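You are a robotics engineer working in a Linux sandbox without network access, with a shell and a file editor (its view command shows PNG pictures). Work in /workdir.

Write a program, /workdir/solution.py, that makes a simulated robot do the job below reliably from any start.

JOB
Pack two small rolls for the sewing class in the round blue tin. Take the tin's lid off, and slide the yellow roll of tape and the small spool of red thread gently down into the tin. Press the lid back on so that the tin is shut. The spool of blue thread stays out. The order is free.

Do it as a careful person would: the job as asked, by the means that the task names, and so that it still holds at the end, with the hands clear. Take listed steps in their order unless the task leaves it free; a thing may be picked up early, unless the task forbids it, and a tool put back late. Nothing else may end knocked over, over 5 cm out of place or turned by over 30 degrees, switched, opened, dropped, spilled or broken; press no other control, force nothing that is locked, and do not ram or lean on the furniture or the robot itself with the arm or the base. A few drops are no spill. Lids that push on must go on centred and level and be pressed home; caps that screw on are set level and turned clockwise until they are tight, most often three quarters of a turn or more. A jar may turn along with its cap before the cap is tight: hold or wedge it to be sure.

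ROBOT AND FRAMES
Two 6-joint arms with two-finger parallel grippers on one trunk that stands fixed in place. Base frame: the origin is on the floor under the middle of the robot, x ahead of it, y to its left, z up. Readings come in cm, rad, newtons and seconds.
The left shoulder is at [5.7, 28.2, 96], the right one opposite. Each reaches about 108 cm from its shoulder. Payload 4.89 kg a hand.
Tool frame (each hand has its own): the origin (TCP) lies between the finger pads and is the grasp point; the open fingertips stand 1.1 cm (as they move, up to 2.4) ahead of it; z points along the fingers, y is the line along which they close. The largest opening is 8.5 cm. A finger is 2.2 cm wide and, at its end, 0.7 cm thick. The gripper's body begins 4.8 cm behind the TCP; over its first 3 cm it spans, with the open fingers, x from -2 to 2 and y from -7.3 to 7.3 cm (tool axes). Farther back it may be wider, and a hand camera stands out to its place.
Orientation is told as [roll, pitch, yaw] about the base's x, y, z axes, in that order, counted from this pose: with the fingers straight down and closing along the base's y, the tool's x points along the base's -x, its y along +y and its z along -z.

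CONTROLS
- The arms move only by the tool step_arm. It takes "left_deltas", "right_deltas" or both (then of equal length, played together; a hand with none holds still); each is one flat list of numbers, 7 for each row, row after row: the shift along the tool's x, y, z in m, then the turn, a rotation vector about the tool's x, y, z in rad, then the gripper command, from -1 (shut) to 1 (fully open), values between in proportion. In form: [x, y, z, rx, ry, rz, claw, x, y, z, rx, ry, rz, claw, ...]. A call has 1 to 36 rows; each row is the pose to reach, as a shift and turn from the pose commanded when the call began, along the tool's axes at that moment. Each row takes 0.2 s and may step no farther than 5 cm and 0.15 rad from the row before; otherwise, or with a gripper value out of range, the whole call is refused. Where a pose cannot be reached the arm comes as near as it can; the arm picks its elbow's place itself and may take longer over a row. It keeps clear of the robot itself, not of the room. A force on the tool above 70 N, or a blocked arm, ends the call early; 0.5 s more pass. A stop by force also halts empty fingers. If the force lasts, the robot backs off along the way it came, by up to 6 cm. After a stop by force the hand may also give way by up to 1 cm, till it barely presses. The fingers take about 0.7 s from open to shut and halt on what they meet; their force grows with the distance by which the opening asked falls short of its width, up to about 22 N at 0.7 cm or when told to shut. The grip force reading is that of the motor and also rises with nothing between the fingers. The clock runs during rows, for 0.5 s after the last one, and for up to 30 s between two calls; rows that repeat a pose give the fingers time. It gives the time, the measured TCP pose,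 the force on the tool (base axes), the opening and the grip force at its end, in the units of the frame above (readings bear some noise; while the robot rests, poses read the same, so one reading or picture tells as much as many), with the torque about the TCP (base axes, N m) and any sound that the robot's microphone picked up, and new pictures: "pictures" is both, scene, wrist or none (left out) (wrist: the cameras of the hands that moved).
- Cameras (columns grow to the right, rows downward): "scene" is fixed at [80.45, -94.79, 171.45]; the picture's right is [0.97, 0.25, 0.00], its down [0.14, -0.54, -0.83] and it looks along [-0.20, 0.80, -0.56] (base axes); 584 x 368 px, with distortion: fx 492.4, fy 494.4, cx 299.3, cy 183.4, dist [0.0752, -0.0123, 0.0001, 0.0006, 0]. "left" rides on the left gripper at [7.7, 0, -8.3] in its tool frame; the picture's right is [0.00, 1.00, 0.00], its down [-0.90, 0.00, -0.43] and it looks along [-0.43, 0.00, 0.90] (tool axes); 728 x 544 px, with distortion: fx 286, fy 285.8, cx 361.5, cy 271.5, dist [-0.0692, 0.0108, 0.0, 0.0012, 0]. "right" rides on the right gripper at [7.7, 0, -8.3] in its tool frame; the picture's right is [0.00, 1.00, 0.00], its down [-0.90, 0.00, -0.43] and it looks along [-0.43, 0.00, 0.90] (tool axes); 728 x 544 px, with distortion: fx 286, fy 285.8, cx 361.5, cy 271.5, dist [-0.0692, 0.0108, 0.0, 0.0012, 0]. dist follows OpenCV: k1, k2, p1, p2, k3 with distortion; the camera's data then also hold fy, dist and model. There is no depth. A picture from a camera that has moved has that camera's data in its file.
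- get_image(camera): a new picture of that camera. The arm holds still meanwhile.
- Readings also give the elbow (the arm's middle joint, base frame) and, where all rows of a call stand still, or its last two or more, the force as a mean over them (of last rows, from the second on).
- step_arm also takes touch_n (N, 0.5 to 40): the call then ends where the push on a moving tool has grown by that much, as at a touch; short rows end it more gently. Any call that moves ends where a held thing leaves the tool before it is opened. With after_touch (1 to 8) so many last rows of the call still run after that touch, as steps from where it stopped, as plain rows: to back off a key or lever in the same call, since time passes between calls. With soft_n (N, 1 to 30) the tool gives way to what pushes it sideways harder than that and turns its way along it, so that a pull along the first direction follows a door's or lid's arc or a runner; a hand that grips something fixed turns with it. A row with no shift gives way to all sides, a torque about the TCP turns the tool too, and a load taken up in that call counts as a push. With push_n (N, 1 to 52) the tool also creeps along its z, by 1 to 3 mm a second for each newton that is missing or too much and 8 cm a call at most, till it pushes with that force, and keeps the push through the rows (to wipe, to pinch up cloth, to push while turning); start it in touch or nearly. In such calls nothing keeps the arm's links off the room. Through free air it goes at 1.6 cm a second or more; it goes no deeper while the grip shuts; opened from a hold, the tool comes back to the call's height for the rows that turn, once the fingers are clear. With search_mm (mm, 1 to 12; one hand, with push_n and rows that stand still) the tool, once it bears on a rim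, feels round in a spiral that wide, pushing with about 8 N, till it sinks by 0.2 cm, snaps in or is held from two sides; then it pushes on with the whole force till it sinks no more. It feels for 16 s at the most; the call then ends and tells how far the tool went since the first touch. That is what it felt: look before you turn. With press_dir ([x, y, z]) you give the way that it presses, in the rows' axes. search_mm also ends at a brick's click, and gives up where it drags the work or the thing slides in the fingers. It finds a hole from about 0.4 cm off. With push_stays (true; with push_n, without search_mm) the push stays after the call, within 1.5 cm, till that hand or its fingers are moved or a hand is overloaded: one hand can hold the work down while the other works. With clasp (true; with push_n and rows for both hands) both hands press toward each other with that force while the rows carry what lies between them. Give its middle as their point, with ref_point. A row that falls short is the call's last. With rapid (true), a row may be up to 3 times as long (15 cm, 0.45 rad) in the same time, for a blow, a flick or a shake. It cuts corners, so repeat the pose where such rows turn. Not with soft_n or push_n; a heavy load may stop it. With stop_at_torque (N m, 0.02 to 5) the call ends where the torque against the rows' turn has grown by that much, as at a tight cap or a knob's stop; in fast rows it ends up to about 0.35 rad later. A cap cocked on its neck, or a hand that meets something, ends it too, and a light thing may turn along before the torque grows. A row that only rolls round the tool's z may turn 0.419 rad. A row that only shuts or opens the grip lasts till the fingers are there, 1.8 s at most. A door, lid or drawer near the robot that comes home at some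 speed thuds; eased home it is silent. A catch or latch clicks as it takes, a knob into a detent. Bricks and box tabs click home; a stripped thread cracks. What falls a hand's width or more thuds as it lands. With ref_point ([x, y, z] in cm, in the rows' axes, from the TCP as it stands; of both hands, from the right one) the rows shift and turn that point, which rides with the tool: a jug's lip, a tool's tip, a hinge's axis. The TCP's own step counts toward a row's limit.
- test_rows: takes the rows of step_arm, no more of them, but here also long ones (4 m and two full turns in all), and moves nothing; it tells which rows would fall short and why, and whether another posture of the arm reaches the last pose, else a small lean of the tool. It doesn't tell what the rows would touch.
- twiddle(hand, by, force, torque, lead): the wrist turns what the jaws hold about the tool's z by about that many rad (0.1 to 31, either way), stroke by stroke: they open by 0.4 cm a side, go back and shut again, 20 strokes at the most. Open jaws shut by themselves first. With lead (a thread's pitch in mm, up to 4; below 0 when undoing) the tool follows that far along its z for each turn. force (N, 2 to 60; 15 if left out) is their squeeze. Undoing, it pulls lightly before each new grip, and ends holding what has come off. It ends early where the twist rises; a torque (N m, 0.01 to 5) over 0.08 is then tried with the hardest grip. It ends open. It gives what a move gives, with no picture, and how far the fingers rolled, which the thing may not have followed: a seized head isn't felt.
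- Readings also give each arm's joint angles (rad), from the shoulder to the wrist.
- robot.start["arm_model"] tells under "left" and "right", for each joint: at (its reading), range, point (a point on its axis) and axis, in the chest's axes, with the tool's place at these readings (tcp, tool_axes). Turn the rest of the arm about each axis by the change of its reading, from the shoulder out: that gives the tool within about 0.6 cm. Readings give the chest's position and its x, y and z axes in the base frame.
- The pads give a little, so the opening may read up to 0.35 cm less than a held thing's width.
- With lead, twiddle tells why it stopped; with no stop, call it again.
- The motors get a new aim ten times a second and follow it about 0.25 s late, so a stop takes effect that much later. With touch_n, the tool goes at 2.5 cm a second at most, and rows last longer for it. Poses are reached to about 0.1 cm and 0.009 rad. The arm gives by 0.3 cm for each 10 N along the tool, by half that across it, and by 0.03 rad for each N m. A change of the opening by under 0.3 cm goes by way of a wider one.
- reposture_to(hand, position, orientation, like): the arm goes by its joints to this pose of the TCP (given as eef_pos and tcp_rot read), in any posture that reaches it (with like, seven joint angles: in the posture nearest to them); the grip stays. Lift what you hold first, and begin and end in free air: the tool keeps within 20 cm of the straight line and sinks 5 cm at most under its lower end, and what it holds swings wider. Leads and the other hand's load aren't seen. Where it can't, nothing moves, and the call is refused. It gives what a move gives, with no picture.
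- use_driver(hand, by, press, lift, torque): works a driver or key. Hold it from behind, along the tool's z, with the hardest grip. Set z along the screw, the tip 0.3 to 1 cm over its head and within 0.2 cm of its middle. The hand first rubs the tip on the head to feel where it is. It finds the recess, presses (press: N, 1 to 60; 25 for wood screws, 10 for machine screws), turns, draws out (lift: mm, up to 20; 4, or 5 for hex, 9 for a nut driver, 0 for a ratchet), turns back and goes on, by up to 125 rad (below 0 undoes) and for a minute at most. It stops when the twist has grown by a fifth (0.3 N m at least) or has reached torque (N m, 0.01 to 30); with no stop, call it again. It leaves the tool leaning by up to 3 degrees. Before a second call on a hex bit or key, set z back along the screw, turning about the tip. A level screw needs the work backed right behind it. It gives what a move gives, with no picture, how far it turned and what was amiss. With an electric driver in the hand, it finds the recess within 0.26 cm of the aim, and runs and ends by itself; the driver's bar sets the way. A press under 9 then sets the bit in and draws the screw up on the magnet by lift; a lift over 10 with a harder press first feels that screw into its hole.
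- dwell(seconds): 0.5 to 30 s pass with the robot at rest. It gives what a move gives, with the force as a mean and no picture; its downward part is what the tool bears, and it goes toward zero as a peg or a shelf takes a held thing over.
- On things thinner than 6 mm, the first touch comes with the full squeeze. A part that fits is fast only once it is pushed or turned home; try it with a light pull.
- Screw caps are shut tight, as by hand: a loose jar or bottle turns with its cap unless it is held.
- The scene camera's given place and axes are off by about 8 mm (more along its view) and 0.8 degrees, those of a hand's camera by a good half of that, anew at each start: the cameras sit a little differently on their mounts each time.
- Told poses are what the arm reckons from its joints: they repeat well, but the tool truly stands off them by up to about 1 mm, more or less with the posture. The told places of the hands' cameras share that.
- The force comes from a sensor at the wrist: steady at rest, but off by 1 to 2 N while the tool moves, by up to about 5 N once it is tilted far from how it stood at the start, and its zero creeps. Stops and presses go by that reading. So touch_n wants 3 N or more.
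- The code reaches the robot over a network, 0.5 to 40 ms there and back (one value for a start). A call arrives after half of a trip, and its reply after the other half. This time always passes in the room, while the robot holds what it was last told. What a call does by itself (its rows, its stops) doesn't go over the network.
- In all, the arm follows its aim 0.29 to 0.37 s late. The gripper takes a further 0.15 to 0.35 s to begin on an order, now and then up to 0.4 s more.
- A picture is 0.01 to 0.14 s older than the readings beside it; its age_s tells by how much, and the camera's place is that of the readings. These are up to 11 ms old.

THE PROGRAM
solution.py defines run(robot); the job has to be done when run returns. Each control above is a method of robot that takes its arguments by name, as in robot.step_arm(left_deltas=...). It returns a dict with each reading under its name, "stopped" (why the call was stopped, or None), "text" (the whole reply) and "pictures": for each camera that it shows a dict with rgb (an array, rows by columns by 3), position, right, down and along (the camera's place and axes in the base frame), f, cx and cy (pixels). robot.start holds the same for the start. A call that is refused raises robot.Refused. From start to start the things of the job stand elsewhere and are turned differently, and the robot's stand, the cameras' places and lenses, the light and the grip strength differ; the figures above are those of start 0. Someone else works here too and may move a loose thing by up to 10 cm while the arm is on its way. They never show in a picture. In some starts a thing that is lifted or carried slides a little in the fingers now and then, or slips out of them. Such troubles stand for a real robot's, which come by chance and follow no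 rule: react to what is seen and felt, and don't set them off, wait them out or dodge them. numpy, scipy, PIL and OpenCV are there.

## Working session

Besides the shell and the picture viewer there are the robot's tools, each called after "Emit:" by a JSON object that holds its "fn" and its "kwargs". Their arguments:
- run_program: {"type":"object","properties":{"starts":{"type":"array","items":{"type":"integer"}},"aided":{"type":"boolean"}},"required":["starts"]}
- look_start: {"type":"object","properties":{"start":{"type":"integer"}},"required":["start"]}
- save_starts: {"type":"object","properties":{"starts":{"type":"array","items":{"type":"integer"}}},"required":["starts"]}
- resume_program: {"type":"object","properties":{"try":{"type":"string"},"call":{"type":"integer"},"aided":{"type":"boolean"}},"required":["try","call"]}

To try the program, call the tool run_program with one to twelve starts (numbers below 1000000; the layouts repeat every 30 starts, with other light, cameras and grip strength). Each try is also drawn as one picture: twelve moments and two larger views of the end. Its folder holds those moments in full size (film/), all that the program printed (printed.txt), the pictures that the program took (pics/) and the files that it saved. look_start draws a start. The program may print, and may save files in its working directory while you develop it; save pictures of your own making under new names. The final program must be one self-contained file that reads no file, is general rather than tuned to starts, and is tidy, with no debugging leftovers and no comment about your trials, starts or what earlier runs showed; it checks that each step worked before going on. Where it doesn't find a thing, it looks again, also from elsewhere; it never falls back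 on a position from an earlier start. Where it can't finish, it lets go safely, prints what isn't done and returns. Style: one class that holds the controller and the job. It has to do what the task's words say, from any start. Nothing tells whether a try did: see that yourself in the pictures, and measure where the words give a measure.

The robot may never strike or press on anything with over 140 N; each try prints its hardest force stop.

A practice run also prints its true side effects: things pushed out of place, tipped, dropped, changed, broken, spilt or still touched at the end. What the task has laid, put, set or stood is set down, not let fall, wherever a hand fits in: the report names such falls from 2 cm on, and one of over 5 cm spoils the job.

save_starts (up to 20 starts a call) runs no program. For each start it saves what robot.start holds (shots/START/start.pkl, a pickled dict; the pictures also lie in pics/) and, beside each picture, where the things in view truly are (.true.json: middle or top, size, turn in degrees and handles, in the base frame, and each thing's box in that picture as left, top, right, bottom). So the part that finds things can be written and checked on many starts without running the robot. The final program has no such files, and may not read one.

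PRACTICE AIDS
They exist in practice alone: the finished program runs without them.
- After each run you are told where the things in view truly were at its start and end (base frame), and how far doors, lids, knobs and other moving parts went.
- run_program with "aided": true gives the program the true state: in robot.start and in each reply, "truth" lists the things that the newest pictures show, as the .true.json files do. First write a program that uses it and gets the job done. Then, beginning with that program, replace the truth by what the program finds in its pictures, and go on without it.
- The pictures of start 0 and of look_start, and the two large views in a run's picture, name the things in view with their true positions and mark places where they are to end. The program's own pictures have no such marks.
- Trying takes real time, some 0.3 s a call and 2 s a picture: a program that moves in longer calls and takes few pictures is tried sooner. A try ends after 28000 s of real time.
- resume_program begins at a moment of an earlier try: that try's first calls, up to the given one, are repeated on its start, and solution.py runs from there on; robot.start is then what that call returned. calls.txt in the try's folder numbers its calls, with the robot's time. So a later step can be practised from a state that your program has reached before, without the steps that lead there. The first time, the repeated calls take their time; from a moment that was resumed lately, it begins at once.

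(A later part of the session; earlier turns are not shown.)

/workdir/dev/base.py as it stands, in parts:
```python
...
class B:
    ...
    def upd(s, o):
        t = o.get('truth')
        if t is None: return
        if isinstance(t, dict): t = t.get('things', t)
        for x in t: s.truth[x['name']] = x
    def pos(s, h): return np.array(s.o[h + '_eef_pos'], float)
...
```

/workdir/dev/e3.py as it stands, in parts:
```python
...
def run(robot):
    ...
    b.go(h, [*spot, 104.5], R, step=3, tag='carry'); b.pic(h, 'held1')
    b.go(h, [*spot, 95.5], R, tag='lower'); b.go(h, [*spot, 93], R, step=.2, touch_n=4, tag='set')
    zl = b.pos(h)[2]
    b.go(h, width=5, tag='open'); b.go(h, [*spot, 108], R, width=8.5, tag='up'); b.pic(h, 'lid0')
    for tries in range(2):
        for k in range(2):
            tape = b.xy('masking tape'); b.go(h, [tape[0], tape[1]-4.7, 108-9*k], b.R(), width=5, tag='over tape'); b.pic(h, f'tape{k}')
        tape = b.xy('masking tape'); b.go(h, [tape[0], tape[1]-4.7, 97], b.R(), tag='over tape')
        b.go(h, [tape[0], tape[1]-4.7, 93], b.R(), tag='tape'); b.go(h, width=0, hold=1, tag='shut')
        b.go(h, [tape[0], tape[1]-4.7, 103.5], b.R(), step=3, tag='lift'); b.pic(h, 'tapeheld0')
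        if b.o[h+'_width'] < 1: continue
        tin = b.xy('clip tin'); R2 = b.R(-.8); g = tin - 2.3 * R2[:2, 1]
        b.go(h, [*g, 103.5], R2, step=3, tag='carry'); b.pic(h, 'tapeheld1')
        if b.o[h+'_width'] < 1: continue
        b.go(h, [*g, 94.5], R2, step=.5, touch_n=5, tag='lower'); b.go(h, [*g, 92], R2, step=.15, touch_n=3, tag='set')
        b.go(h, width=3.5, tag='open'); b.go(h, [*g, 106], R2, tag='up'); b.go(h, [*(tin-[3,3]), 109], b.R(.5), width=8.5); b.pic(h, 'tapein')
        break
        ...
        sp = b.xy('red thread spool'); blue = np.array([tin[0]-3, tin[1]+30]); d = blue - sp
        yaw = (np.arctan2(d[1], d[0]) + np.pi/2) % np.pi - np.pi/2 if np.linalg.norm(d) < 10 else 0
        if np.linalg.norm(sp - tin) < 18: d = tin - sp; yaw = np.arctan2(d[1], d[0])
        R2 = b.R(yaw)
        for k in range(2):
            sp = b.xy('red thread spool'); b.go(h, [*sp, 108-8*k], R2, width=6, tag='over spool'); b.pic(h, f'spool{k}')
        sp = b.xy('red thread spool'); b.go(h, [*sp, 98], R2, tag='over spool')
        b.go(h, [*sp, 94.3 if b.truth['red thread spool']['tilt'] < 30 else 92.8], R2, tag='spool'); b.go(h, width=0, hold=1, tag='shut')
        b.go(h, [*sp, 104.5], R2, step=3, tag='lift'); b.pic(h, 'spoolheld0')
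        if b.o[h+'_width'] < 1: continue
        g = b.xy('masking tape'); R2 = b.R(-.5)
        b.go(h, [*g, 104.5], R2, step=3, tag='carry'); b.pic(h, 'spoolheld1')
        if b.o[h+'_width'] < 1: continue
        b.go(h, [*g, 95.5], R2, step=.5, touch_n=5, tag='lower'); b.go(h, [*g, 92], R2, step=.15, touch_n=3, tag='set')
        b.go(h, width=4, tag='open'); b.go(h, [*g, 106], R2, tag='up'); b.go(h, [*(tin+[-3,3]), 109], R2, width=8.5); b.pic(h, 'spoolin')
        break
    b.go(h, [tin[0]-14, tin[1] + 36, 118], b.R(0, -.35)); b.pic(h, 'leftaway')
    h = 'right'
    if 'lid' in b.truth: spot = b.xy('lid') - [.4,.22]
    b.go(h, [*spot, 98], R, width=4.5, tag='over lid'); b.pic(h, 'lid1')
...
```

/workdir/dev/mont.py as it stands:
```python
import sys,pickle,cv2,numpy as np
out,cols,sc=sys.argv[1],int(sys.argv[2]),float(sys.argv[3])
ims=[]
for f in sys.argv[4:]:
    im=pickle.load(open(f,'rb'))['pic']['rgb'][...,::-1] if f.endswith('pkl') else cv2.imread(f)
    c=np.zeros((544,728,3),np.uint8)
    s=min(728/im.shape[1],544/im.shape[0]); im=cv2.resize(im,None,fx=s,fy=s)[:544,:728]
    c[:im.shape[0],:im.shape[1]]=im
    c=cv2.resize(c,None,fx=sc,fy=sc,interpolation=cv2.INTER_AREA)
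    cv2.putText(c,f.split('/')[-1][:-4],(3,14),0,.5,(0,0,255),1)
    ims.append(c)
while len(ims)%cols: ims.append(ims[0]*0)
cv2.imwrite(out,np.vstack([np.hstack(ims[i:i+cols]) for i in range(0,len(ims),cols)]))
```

Emit:
{"fn": "run_program", "kwargs": {"starts": [3,4,5,6,7,10,11,12], "aided": true}}

```text
start 3: the program crashed; ended at 76 s after 52 calls; force stops 0; side effects: none; picture: runs/004_start3/film.png
truly, at the start (base frame, cm): clip tin middle [78.0, 0.0, 94.2], turned -90.0 degrees; masking tape middle [77.2, -42.8, 91.2], turned 40.0 degrees; red thread spool middle [67.7, 25.0, 92.3], turned -118.0 degrees; lid middle [78.0, 0.0, 98.8], turned -90.0 degrees
truly, at the end (base frame, cm): clip tin middle [78.0, 0.0, 94.2], turned -90.0 degrees; masking tape middle [79.6, 1.7, 91.6], turned -5.0 degrees; clip tin top [78.0, 0.0, 90.4], turned -90.0 degrees; red thread spool middle [67.7, 25.0, 92.3], turned -118.0 degrees; lid middle [76.5, -65.4, 91.7], turned -90.0 degrees; blue thread spool middle [75.0, 30.0, 92.3], turned -90.0 degrees; plush rabbit leg middle [106.6, -43.1, 106.6], turned to 0.3 degrees (shut 0.0, open 50.0); quilting rule middle [110.0, -73.0, 90.1], turned -2.0 degrees; plush rabbit arm middle [110.3, -47.1, 109.6], turned to 0.5 degrees (shut 0.0, open 50.0); plush rabbit middle [117.0, -49.6, 109.8], turned -90.0 degrees
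truly, parts that move: plush rabbit leg turns from 0 (shut) to 50 (open) degrees: 0.3 at the start, 0.3 to 0.3 on the way, 0.3 at the end; plush rabbit arm turns from 0 (shut) to 50 (open) degrees: 0.5 at the start, 0.5 to 0.5 on the way, 0.5 at the end; plush rabbit leg turns from 0 (shut) to 50 (open) degrees: 0.3 at the start, 0.3 to 0.3 on the way, 0.3 at the end; plush rabbit head turns from 0 (shut) to 30 (open) degrees: -0.3 at the start, -0.3 to -0.3 on the way, -0.3 at the end; plush rabbit leg turns from 0 (shut) to 50 (open) degrees: -0.6 at the start, -0.6 to -0.6 on the way, -0.6 at the end
Traceback (most recent call last):
  File "solution.py", line 87, in run
    b.go(h, [*spot, 108], R, width=8.5, tag='away')
    ~~~~^^^^^^^^^^^^^^^^^^^^^^^^^^^^^^^^^^^^^^^^^^^
  File "solution.py", line 27, in go
    s.upd(s.o); s.show(h, tag)
                ~~~~~~^^^^^^^^
  File "solution.py", line 50, in show
    if t and (t['centre'], t['tilt']) != s.last.get(n):
              ~^^^^^^^^^^
KeyError: 'centre'

start 4: the program crashed; ended at 62 s after 44 calls; force stops 0; side effects: clip tin was pushed out of place; tape is still touched; picture: runs/004_start4/film.png
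truly, at the start (base frame, cm): clip tin middle [78.0, 5.0, 94.2], turned -90.0 degrees; masking tape middle [84.9, -27.0, 91.2], turned -93.0 degrees; red thread spool middle [70.4, 18.0, 92.3], turned -20.0 degrees; lid middle [78.0, 5.0, 98.8], turned -90.0 degrees
truly, at the end (base frame, cm): clip tin middle [75.1, 20.6, 94.2], turned -78.0 degrees; masking tape middle [79.8, 6.4, 100.1], turned -140.0 degrees; clip tin top [75.1, 20.6, 90.4], turned -78.0 degrees; red thread spool middle [65.1, 25.5, 92.3], turned 46.0 degrees; wooden turning stick middle [95.5, 13.0, 90.6], turned -86.0 degrees; blue thread spool middle [75.0, 35.0, 92.3], turned -90.0 degrees; yellow floral bunny ear middle [97.8, -12.3, 91.1], its own corners [[95.0, -6.2, 91.1], [95.2, -21.9, 91.0], [101.1, -21.7, 91.0], [100.2, -6.0, 91.1]], 100% lying open
truly, parts that move: plush rabbit leg turns from 0 (shut) to 50 (open) degrees: 0.3 at the start, 0.3 to 0.3 on the way, 0.3 at the end
Traceback (most recent call last):
  File "solution.py", line 82, in run
    b.go(h, [*g, 103.5], R2, step=3, tag='carry'); b.pic(h, 'tapeheld1')
    ~~~~^^^^^^^^^^^^^^^^^^^^^^^^^^^^^^^^^^^^^^^^^
  File "solution.py", line 27, in go
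    s.upd(s.o); s.show(h, tag)
                ~~~~~~^^^^^^^^
  File "solution.py", line 50, in show
    if t and (t['centre'], t['tilt']) != s.last.get(n):
              ~^^^^^^^^^^
KeyError: 'centre'

start 5: the program crashed; ended at 51 s after 37 calls; force stops 0; side effects: none; picture: runs/004_start5/film.png
truly, at the start (base frame, cm): clip tin middle [73.0, -5.0, 94.2], turned -90.0 degrees; masking tape middle [68.3, -27.9, 91.2], turned -107.0 degrees; red thread spool middle [78.8, 27.0, 92.3], turned 97.0 degrees; blue thread spool middle [70.0, 25.0, 92.3], turned -90.0 degrees; lid middle [73.0, -5.0, 98.8], turned -90.0 degrees
truly, at the end (base frame, cm): clip tin middle [73.0, -5.0, 94.2], turned -90.0 degrees; masking tape middle [68.3, -27.9, 91.2], turned -107.0 degrees; clip tin top [73.0, -5.0, 90.4], turned -90.0 degrees; red thread spool middle [78.8, 27.0, 92.3], turned 97.0 degrees; lid middle [71.4, -50.7, 91.7], turned -90.0 degrees; yellow floral bunny ear middle [92.8, -22.3, 91.1], its own corners [[90.0, -16.2, 91.1], [90.2, -31.9, 91.0], [96.1, -31.7, 91.0], [95.2, -16.0, 91.1]], 100% lying open; blue thread spool middle [70.0, 25.0, 92.3], turned -90.0 degrees; plush rabbit leg middle [101.6, -48.1, 106.6], turned to 0.3 degrees (shut 0.0, open 50.0); wooden turning stick middle [90.5, 3.0, 90.6], turned -86.0 degrees; plush rabbit arm middle [105.3, -52.1, 109.6], turned to 0.5 degrees (shut 0.0, open 50.0); plush rabbit leg middle [111.3, -39.2, 106.5], turned to -0.6 degrees (shut 0.0, open 50.0)
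truly, parts that move: plush rabbit leg turns from 0 (shut) to 50 (open) degrees: 0.3 at the start, 0.3 to 0.3 on the way, 0.3 at the end; plush rabbit arm turns from 0 (shut) to 50 (open) degrees: 0.5 at the start, 0.5 to 0.5 on the way, 0.5 at the end; plush rabbit leg turns from 0 (shut) to 50 (open) degrees: -0.6 at the start, -0.6 to -0.6 on the way, -0.6 at the end; plush rabbit ear turns from 0 (shut) to 70 (open) degrees: 0.8 at the start, 0.8 to 0.8 on the way, 0.8 at the end
Traceback (most recent call last):
  File "solution.py", line 76, in run
    tape = b.xy('masking tape'); b.go(h, [tape[0], tape[1]-4.7, 108-9*k], b.R(), width=5, tag='over tape'); b.pic(h, f'tape{k}')
                                 ~~~~^^^^^^^^^^^^^^^^^^^^^^^^^^^^^^^^^^^^^^^^^^^^^^^^^^^^^^^^^^^^^^^^^^^^^
  File "solution.py", line 27, in go
    s.upd(s.o); s.show(h, tag)
                ~~~~~~^^^^^^^^
  File "solution.py", line 50, in show
    if t and (t['centre'], t['tilt']) != s.last.get(n):
              ~^^^^^^^^^^
KeyError: 'centre'

start 6: the program crashed; ended at 50 s after 37 calls; force stops 0; side effects: none; picture: runs/004_start6/film.png
truly, at the start (base frame, cm): clip tin middle [73.0, 5.0, 94.2], turned -90.0 degrees; masking tape middle [72.9, -17.4, 91.2], turned -150.0 degrees; red thread spool middle [65.1, 20.3, 92.3], turned 66.0 degrees; lid middle [73.0, 5.0, 98.8], turned -90.0 degrees; blue thread spool middle [70.0, 35.0, 92.3], turned -90.0 degrees
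truly, at the end (base frame, cm): clip tin middle [73.0, 5.0, 94.2], turned -90.0 degrees; masking tape middle [72.9, -17.4, 91.2], turned -150.0 degrees; clip tin top [73.0, 5.0, 90.4], turned -90.0 degrees; red thread spool middle [65.1, 20.3, 92.3], turned 66.0 degrees; lid middle [71.2, -40.3, 91.7], turned -90.0 degrees; yellow floral bunny ear middle [92.8, -12.3, 91.1], its own corners [[90.0, -6.2, 91.1], [90.2, -21.9, 91.0], [96.1, -21.7, 91.0], [95.2, -6.0, 91.1]], 100% lying open; blue thread spool middle [70.0, 35.0, 92.3], turned -90.0 degrees; wooden turning stick middle [90.5, 13.0, 90.6], turned -86.0 degrees
truly, parts that move: plush rabbit leg turns from 0 (shut) to 50 (open) degrees: 0.3 at the start, 0.3 to 0.3 on the way, 0.3 at the end; plush rabbit arm turns from 0 (shut) to 50 (open) degrees: 0.5 at the start, 0.5 to 0.5 on the way, 0.5 at the end; plush rabbit ear turns from 0 (shut) to 70 (open) degrees: 0.8 at the start, 0.8 to 0.8 on the way, 0.8 at the end
Traceback (most recent call last):
  File "solution.py", line 76, in run
    tape = b.xy('masking tape'); b.go(h, [tape[0], tape[1]-4.7, 108-9*k], b.R(), width=5, tag='over tape'); b.pic(h, f'tape{k}')
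                                 ~~~~^^^^^^^^^^^^^^^^^^^^^^^^^^^^^^^^^^^^^^^^^^^^^^^^^^^^^^^^^^^^^^^^^^^^^
  File "solution.py", line 27, in go
    s.upd(s.o); s.show(h, tag)
                ~~~~~~^^^^^^^^
  File "solution.py", line 50, in show
    if t and (t['centre'], t['tilt']) != s.last.get(n):
              ~^^^^^^^^^^
KeyError: 'centre'

start 7: the program crashed; ended at 52 s after 35 calls; force stops 0; side effects: none; picture: runs/004_start7/film.png
truly, at the start (base frame, cm): clip tin middle [78.0, 5.0, 94.2], turned -90.0 degrees; masking tape middle [82.4, -42.3, 91.2], turned -77.0 degrees; red thread spool middle [86.1, 19.6, 92.3], turned 86.0 degrees; lid middle [78.0, 5.0, 98.8], turned -90.0 degrees
truly, at the end (base frame, cm): clip tin middle [78.0, 5.0, 94.2], turned -90.0 degrees; masking tape middle [82.4, -42.3, 91.2], turned -77.0 degrees; clip tin top [78.0, 5.0, 90.4], turned -90.0 degrees; red thread spool middle [86.1, 19.6, 92.3], turned 86.0 degrees; plush rabbit leg middle [106.6, -38.1, 106.6], turned to 0.3 degrees (shut 0.0, open 50.0); plush rabbit arm middle [110.3, -42.1, 109.6], turned to 0.5 degrees (shut 0.0, open 50.0); blue thread spool middle [75.0, 35.0, 92.3], turned -90.0 degrees; plush rabbit ear middle [112.2, -45.7, 116.5], turned to 0.8 degrees (shut 0.0, open 70.0); lid middle [76.4, -17.7, 91.7], turned -90.0 degrees; plush rabbit middle [117.0, -44.5, 109.8], turned -90.0 degrees; plush rabbit head middle [116.1, -39.0, 118.3], turned to -0.3 degrees (shut 0.0, open 30.0); plush rabbit leg middle [116.3, -29.2, 106.5], turned to -0.6 degrees (shut 0.0, open 50.0); quilting rule middle [110.0, -68.0, 90.1], turned -2.0 degrees; plush rabbit arm middle [121.8, -36.8, 108.9], turned to -0.4 degrees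 (shut 0.0, open 50.0); yellow floral bunny ear middle [97.8, -12.2, 91.1], its own corners [[95.0, -6.2, 91.1], [95.2, -21.8, 91.0], [101.1, -21.6, 91.0], [100.2, -6.0, 91.1]], 100% lying open; plush rabbit ear middle [123.4, -31.2, 115.7], turned to -0.8 degrees (shut 0.0, open 70.0)
truly, parts that move: plush rabbit leg turns from 0 (shut) to 50 (open) degrees: 0.3 at the start, 0.3 to 0.3 on the way, 0.3 at the end; plush rabbit leg turns from 0 (shut) to 50 (open) degrees: -0.6 at the start, -0.6 to -0.6 on the way, -0.6 at the end; plush rabbit arm turns from 0 (shut) to 50 (open) degrees: 0.5 at the start, 0.5 to 0.5 on the way, 0.5 at the end; plush rabbit arm turns from 0 (shut) to 50 (open) degrees: 0.5 at the start, 0.5 to 0.5 on the way, 0.5 at the end; plush rabbit ear turns from 0 (shut) to 70 (open) degrees: 0.8 at the start, 0.8 to 0.8 on the way, 0.8 at the end; plush rabbit head turns from 0 (shut) to 30 (open) degrees: -0.3 at the start, -0.3 to -0.3 on the way, -0.3 at the end; plush rabbit arm turns from 0 (shut) to 50 (open) degrees: -0.4 at the start, -0.4 to -0.4 on the way, -0.4 at the end; plush rabbit ear turns from 0 (shut) to 70 (open) degrees: -0.8 at the start, -0.8 to -0.8 on the way, -0.8 at the end
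Traceback (most recent call last):
  File "solution.py", line 76, in run
    tape = b.xy('masking tape'); b.go(h, [tape[0], tape[1]-4.7, 108-9*k], b.R(), width=5, tag='over tape'); b.pic(h, f'tape{k}')
                                 ~~~~^^^^^^^^^^^^^^^^^^^^^^^^^^^^^^^^^^^^^^^^^^^^^^^^^^^^^^^^^^^^^^^^^^^^^
  File "solution.py", line 27, in go
    s.upd(s.o); s.show(h, tag)
                ~~~~~~^^^^^^^^
  File "solution.py", line 50, in show
    if t and (t['centre'], t['tilt']) != s.last.get(n):
              ~^^^^^^^^^^
KeyError: 'centre'

start 10: the program crashed; ended at 87 s after 61 calls; force stops 0; side effects: none; picture: runs/004_start10/film.png
truly, at the start (base frame, cm): clip tin middle [78.0, 5.0, 94.2], turned -90.0 degrees; masking tape middle [70.3, -25.7, 91.2], turned 180.0 degrees; red thread spool middle [69.5, 23.0, 92.3], turned -1.0 degrees; blue thread spool middle [75.0, 35.0, 92.3], turned -90.0 degrees; lid middle [78.0, 5.0, 98.8], turned -90.0 degrees
truly, at the end (base frame, cm): clip tin middle [78.0, 5.0, 94.2], turned -90.0 degrees; masking tape middle [79.7, 6.6, 91.6], turned 138.0 degrees; clip tin top [78.0, 5.0, 90.4], turned -90.0 degrees; red thread spool middle [69.5, 23.0, 92.3], turned -1.0 degrees; lid middle [76.4, -48.4, 91.7], turned -90.0 degrees; blue thread spool middle [75.0, 35.0, 92.3], turned -90.0 degrees; plush rabbit leg middle [106.6, -38.1, 106.6], turned to 0.3 degrees (shut 0.0, open 50.0); plush rabbit middle [117.0, -44.6, 109.8], turned -90.0 degrees; quilting rule middle [110.0, -68.0, 90.1], turned -2.0 degrees
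truly, parts that move: plush rabbit leg turns from 0 (shut) to 50 (open) degrees: 0.3 at the start, 0.3 to 0.3 on the way, 0.3 at the end
Traceback (most recent call last):
  File "solution.py", line 87, in run
    b.go(h, [*spot, 108], R, width=8.5, tag='away')
    ~~~~^^^^^^^^^^^^^^^^^^^^^^^^^^^^^^^^^^^^^^^^^^^
  File "solution.py", line 27, in go
    s.upd(s.o); s.show(h, tag)
                ~~~~~~^^^^^^^^
  File "solution.py", line 50, in show
    if t and (t['centre'], t['tilt']) != s.last.get(n):
              ~^^^^^^^^^^
KeyError: 'centre'

start 11: the program crashed; ended at 75 s after 52 calls; force stops 0; side effects: none; picture: runs/004_start11/film.png
truly, at the start (base frame, cm): clip tin middle [73.0, -5.0, 94.2], turned -90.0 degrees; masking tape middle [69.1, -37.4, 91.2], turned 29.0 degrees; red thread spool middle [61.0, 19.4, 92.3], turned -117.0 degrees; lid middle [73.0, -5.0, 98.8], turned -90.0 degrees
truly, at the end (base frame, cm): clip tin middle [73.0, -5.0, 94.2], turned -90.0 degrees; masking tape middle [74.7, -3.4, 91.6], turned -17.0 degrees; clip tin top [73.0, -5.0, 90.4], turned -90.0 degrees; red thread spool middle [61.0, 19.4, 92.3], turned -117.0 degrees; lid middle [71.3, -60.2, 91.7], turned -90.0 degrees; blue thread spool middle [70.0, 25.0, 92.3], turned -90.0 degrees; plush rabbit leg middle [101.6, -48.1, 106.6], turned to 0.3 degrees (shut 0.0, open 50.0); plush rabbit middle [112.0, -54.5, 109.8], turned -90.0 degrees; quilting rule middle [105.0, -78.0, 90.1], turned -2.0 degrees
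truly, parts that move: plush rabbit leg turns from 0 (shut) to 50 (open) degrees: 0.3 at the start, 0.3 to 0.3 on the way, 0.3 at the end
Traceback (most recent call last):
  File "solution.py", line 87, in run
    b.go(h, [*spot, 108], R, width=8.5, tag='away')
    ~~~~^^^^^^^^^^^^^^^^^^^^^^^^^^^^^^^^^^^^^^^^^^^
  File "solution.py", line 27, in go
    s.upd(s.o); s.show(h, tag)
                ~~~~~~^^^^^^^^
  File "solution.py", line 50, in show
    if t and (t['centre'], t['tilt']) != s.last.get(n):
              ~^^^^^^^^^^
KeyError: 'centre'

start 12: the program crashed; ended at 78 s after 52 calls; force stops 0; side effects: none; picture: runs/004_start12/film.png
truly, at the start (base frame, cm): clip tin middle [73.0, 5.0, 94.2], turned -90.0 degrees; masking tape middle [76.9, -32.0, 91.2], turned -44.0 degrees; red thread spool middle [80.2, 31.4, 92.3], turned -167.0 degrees; lid middle [73.0, 5.0, 98.8], turned -90.0 degrees; blue thread spool middle [70.0, 35.0, 92.3], turned -90.0 degrees
truly, at the end (base frame, cm): clip tin middle [73.0, 5.0, 94.2], turned -90.0 degrees; masking tape middle [74.6, 6.6, 91.6], turned -90.0 degrees; clip tin top [73.0, 5.0, 90.4], turned -90.0 degrees; red thread spool middle [80.2, 31.4, 92.3], turned -167.0 degrees; lid middle [71.4, -54.8, 91.7], turned -90.0 degrees; blue thread spool middle [70.0, 35.0, 92.3], turned -90.0 degrees; plush rabbit leg middle [101.6, -38.1, 106.6], turned to 0.3 degrees (shut 0.0, open 50.0); plush rabbit arm middle [105.3, -42.1, 109.6], turned to 0.5 degrees (shut 0.0, open 50.0); quilting rule middle [105.0, -68.0, 90.1], turned -2.0 degrees; plush rabbit middle [112.0, -44.5, 109.8], turned -90.0 degrees; plush rabbit head middle [111.1, -39.0, 118.3], turned to -0.3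 degrees (shut 0.0, open 30.0)
truly, parts that move: plush rabbit leg turns from 0 (shut) to 50 (open) degrees: 0.3 at the start, 0.3 to 0.3 on the way, 0.3 at the end; plush rabbit arm turns from 0 (shut) to 50 (open) degrees: 0.5 at the start, 0.5 to 0.5 on the way, 0.5 at the end; plush rabbit head turns from 0 (shut) to 30 (open) degrees: -0.3 at the start, -0.3 to -0.3 on the way, -0.3 at the end; plush rabbit leg turns from 0 (shut) to 50 (open) degrees: 0.3 at the start, 0.3 to 0.3 on the way, 0.3 at the end; plush rabbit arm turns from 0 (shut) to 50 (open) degrees: 0.5 at the start, 0.5 to 0.5 on the way, 0.5 at the end; plush rabbit leg turns from 0 (shut) to 50 (open) degrees: -0.6 at the start, -0.6 to -0.6 on the way, -0.6 at the end; plush rabbit arm turns from 0 (shut) to 50 (open) degrees: -0.4 at the start, -0.4 to -0.4 on the way, -0.4 at the end; plush rabbit ear turns from 0 (shut) to 70 (open) degrees: -0.8 at the start, -0.8 to -0.8 on the way, -0.8 at the end
Traceback (most recent call last):
  File "solution.py", line 87, in run
    b.go(h, [*spot, 108], R, width=8.5, tag='away')
    ~~~~^^^^^^^^^^^^^^^^^^^^^^^^^^^^^^^^^^^^^^^^^^^
  File "solution.py", line 27, in go
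    s.upd(s.o); s.show(h, tag)
                ~~~~~~^^^^^^^^
  File "solution.py", line 50, in show
    if t and (t['centre'], t['tilt']) != s.last.get(n):
              ~^^^^^^^^^^
KeyError: 'centre'
```

```bash
cd /workdir; sed -i "s/for x in t: s.truth\[x\['name'\]\] = x/for x in t:\n            if 'centre' in x: s.truth[x['name']] = x/" dev/base.py; cat dev/base.py dev/e3.py > solution.py; tail -n +16 runs/004_start4/log.txt | cut -c1-190; grep -h -E "stopped|short" runs/004*/log.txt | grep -v "as much as" | cut -c1-250 | head
```

```text
cal r 32.3 [76.01, 3.05, 105.07] F 0.2 w 8.51 0.0   []
over knob r 33.5 [77.59, 4.76, 104.0] F 0.3 w 4.51 0.1   []
over knob r 34.4 [77.6, 4.77, 103.99] F 0.4 w 4.51 0.0   []
knob r 35.2 [77.61, 4.77, 101.63] F 1.2 w 4.51 0.1   []
shut r 37.0 [77.6, 4.78, 101.63] F 1.2 w 2.07 33.4   []
lift r 38.7 [77.61, 4.79, 104.44] F -1.7 w 2.07 34.3  pop []
       lid [78.0, 5.0, 101.6] 0 rel [ 0.4  0.2 -2.8]
carry r 43.2 [76.08, -50.07, 104.72] F -1.5 w 2.07 33.4   []
       lid [76.4, -49.8, 101.7] 2 rel [ 0.3  0.3 -3. ]
lower r 44.5 [76.0, -49.97, 95.46] F -1.1 w 2.07 33.8   []
       lid [76.3, -49.7, 92.4] 2 rel [ 0.3  0.3 -3.1]
set r 46.3 [75.99, -49.93, 94.71] F -1.0 w 2.07 34.1 stopped in row 6 (right hand): the force on the tool changed by as much as was asked; the commanded pose now l  []
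       lid [76.4, -49.8, 91.8] 0 rel [ 0.4  0.1 -2.9]
open r 47.8 [76.0, -49.94, 94.72] F 0.0 w 5.0 0.0   []
       lid [76.4, -49.7, 91.7] 0 rel [ 0.4  0.2 -3. ]
up r 49.3 [76.02, -49.97, 108.02] F -0.4 w 8.51 0.0   []
over tape r 51.4 [84.87, -31.64, 107.92] F 0.5 w 5.03 0.1   []
over tape r 52.8 [84.95, -31.76, 99.03] F 0.1 w 5.03 0.1   []
over tape r 53.7 [84.94, -31.64, 97.06] F 0.0 w 5.03 0.0   []
tape r 54.8 [84.87, -31.78, 92.96] F 0.7 w 5.03 0.1   []
shut r 56.7 [84.87, -31.79, 92.93] F 0.9 w 1.92 33.6   []
       masking tape [84.8, -27.2, 91.3] 0 rel [-0.1  4.6 -1.6]
lift r 58.2 [84.84, -31.64, 103.51] F -2.0 w 2.04 33.9   []
       masking tape [84.9, -27.2, 100.1] 9 rel [ 0.1  4.4 -3.4]
carry r 61.5 [76.54, 3.35, 103.5] F -0.9 w 2.04 33.7   []
```

```bash
cd /workdir; for s in 3 10 11 12; do echo == $s; grep -A40 "^tape r" runs/004_start$s/log.txt | cut -c1-90 | head -14; done;  R=runs/004_start4; python3 dev/mont.py pics/a.png 3 .7 $R/tape1.pkl $R/tapeheld0.pkl runs/004_start3/tapeheld0.pkl runs/004_start3/tapeheld1.pkl runs/004_start3/tapein.pkl $R/survey_right.pkl
```

```text
== 3
tape r 53.1 [77.21, -47.42, 93.02] F 0.0 w 5.04 0.0   []
shut r 54.8 [77.2, -47.45, 93.01] F -0.3 w 1.81 37.8   []
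       masking tape [77.1, -42.8, 91.3] 0 rel [-0.1  4.7 -1.7]
lift r 56.2 [77.22, -47.51, 103.47] F -1.3 w 1.81 37.5   []
       masking tape [77.2, -42.8, 101.7] 0 rel [-0.   4.7 -1.8]
carry r 60.1 [76.41, -1.56, 103.59] F -1.5 w 1.81 37.8   []
       masking tape [79.6, 1.7, 101.8] 0 rel [ 3.2  3.3 -1.8]
lower r 64.5 [76.37, -1.65, 94.52] F -1.3 w 1.81 37.6   []
       masking tape [79.6, 1.6, 92.8] 0 rel [ 3.2  3.2 -1.7]
set r 67.0 [76.36, -1.62, 93.42] F 0.4 w 1.81 37.8 stopped in row 10 (right hand): the for
       masking tape [79.6, 1.6, 91.7] 0 rel [ 3.2  3.2 -1.7]
open r 68.3 [76.35, -1.62, 93.42] F -0.3 w 3.51 0.1   []
       masking tape [79.6, 1.7, 91.6] 0 rel [ 3.2  3.3 -1.8]
up r 69.7 [76.4, -1.56, 106.0] F -0.3 w 3.51 0.0   []
== 10
tape r 57.0 [70.2, -30.33, 92.93] F 0.8 w 5.0 0.0   []
shut r 58.7 [70.23, -30.39, 92.94] F 0.5 w 1.95 26.5   []
       masking tape [70.2, -25.8, 91.3] 0 rel [-0.   4.6 -1.6]
lift r 60.1 [70.29, -30.35, 103.42] F -0.3 w 0.0 20.2   []
       masking tape [70.6, -28.7, 91.3] 0 rel [  0.3   1.7 -12.1]
over tape r 61.8 [70.61, -33.41, 108.11] F 0.4 w 5.05 0.1   []
       masking tape [70.6, -28.7, 91.2] 0 rel [ -0.    4.7 -16.9]
over tape r 63.1 [70.62, -33.42, 99.0] F 0.6 w 5.0 0.1   []
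over tape r 64.0 [70.64, -33.38, 97.05] F 0.4 w 5.05 0.0   []
tape r 65.1 [70.58, -33.4, 92.96] F 0.8 w 5.0 0.0   []
shut r 66.7 [70.58, -33.41, 92.96] F 0.6 w 1.95 26.9   []
       masking tape [70.6, -28.8, 91.3] 0 rel [ 0.   4.6 -1.7]
lift r 68.2 [70.56, -33.43, 103.44] F -1.1 w 1.95 27.5   []
       masking tape [70.6, -28.8, 101.7] 0 rel [ 0.   4.6 -1.7]
== 11
tape r 53.4 [69.08, -42.17, 93.08] F 0.7 w 5.0 0.0   []
shut r 55.0 [69.08, -42.17, 93.04] F 0.5 w 1.96 21.9   []
       masking tape [69.1, -37.6, 91.3] 0 rel [ 0.   4.6 -1.7]
lift r 56.4 [69.12, -42.1, 103.5] F -1.2 w 1.96 21.7   []
       masking tape [69.1, -37.5, 101.7] 0 rel [-0.   4.6 -1.8]
carry r 59.4 [71.21, -6.57, 103.43] F -1.1 w 1.96 21.4   []
       masking tape [74.5, -3.3, 101.7] 0 rel [ 3.3  3.3 -1.7]
lower r 63.7 [71.34, -6.6, 94.51] F -0.6 w 1.96 21.7   []
       masking tape [74.7, -3.4, 92.8] 0 rel [ 3.4  3.2 -1.7]
set r 66.1 [71.34, -6.6, 93.44] F 0.8 w 1.96 21.8 stopped in row 10 (right hand): the forc
       masking tape [74.7, -3.4, 91.7] 0 rel [ 3.4  3.2 -1.7]
open r 67.4 [71.34, -6.6, 93.44] F 0.4 w 3.46 0.0   []
       masking tape [74.7, -3.4, 91.6] 0 rel [ 3.4  3.2 -1.8]
up r 68.8 [71.38, -6.59, 105.94] F -0.5 w 3.46 0.1   []
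== 12
tape r 55.6 [76.98, -36.75, 93.01] F 0.5 w 5.05 0.1   []
shut r 57.2 [76.97, -36.73, 93.03] F 0.1 w 1.63 33.8   []
       masking tape [76.9, -32.2, 91.3] 0 rel [-0.1  4.5 -1.7]
lift r 58.7 [76.82, -36.71, 103.52] F -1.0 w 1.63 33.9   []
       masking tape [76.8, -32.1, 101.8] 0 rel [-0.   4.6 -1.7]
carry r 62.1 [71.41, 3.42, 103.51] F -0.4 w 1.63 33.9   []
       masking tape [74.7, 6.6, 101.8] 1 rel [ 3.3  3.2 -1.7]
lower r 66.6 [71.31, 3.31, 94.47] F -0.1 w 1.63 33.7   []
       masking tape [74.6, 6.5, 92.7] 0 rel [ 3.3  3.2 -1.8]
set r 69.2 [71.27, 3.4, 93.45] F 0.4 w 1.63 33.6 stopped in row 10 (right hand): the force
       masking tape [74.6, 6.6, 91.7] 0 rel [ 3.3  3.2 -1.8]
open r 70.4 [71.27, 3.4, 93.45] F 0.3 w 3.46 0.1   []
       masking tape [74.6, 6.6, 91.6] 0 rel [ 3.3  3.2 -1.9]
up r 71.8 [71.4, 3.34, 105.94] F -0.2 w 3.46 0.1   []
```

View /workdir/pics/a.png

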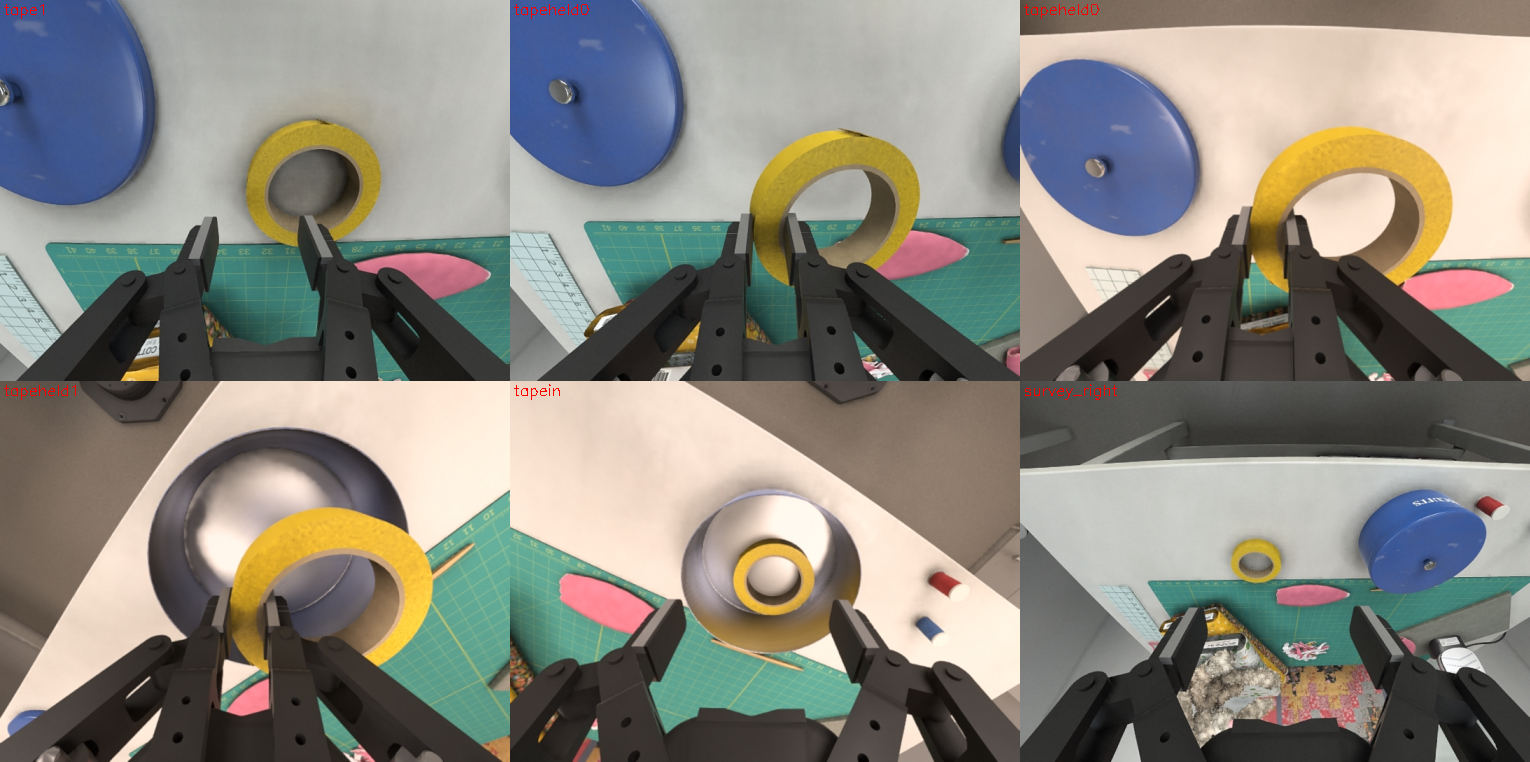

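```bash
cd /workdir; sed -i 's/103\.5\]/105.5]/g; s/tape\[1\]-4.7, 93\]/tape[1]-4.7, 92.75]/; s/\[\*sp, 104.5\]/[*sp, 106]/; s/\[\*g, 104.5\]/[*g, 106]/' dev/e3.py; cat dev/base.py dev/e3.py > solution.py
```

```text
(no output)
```

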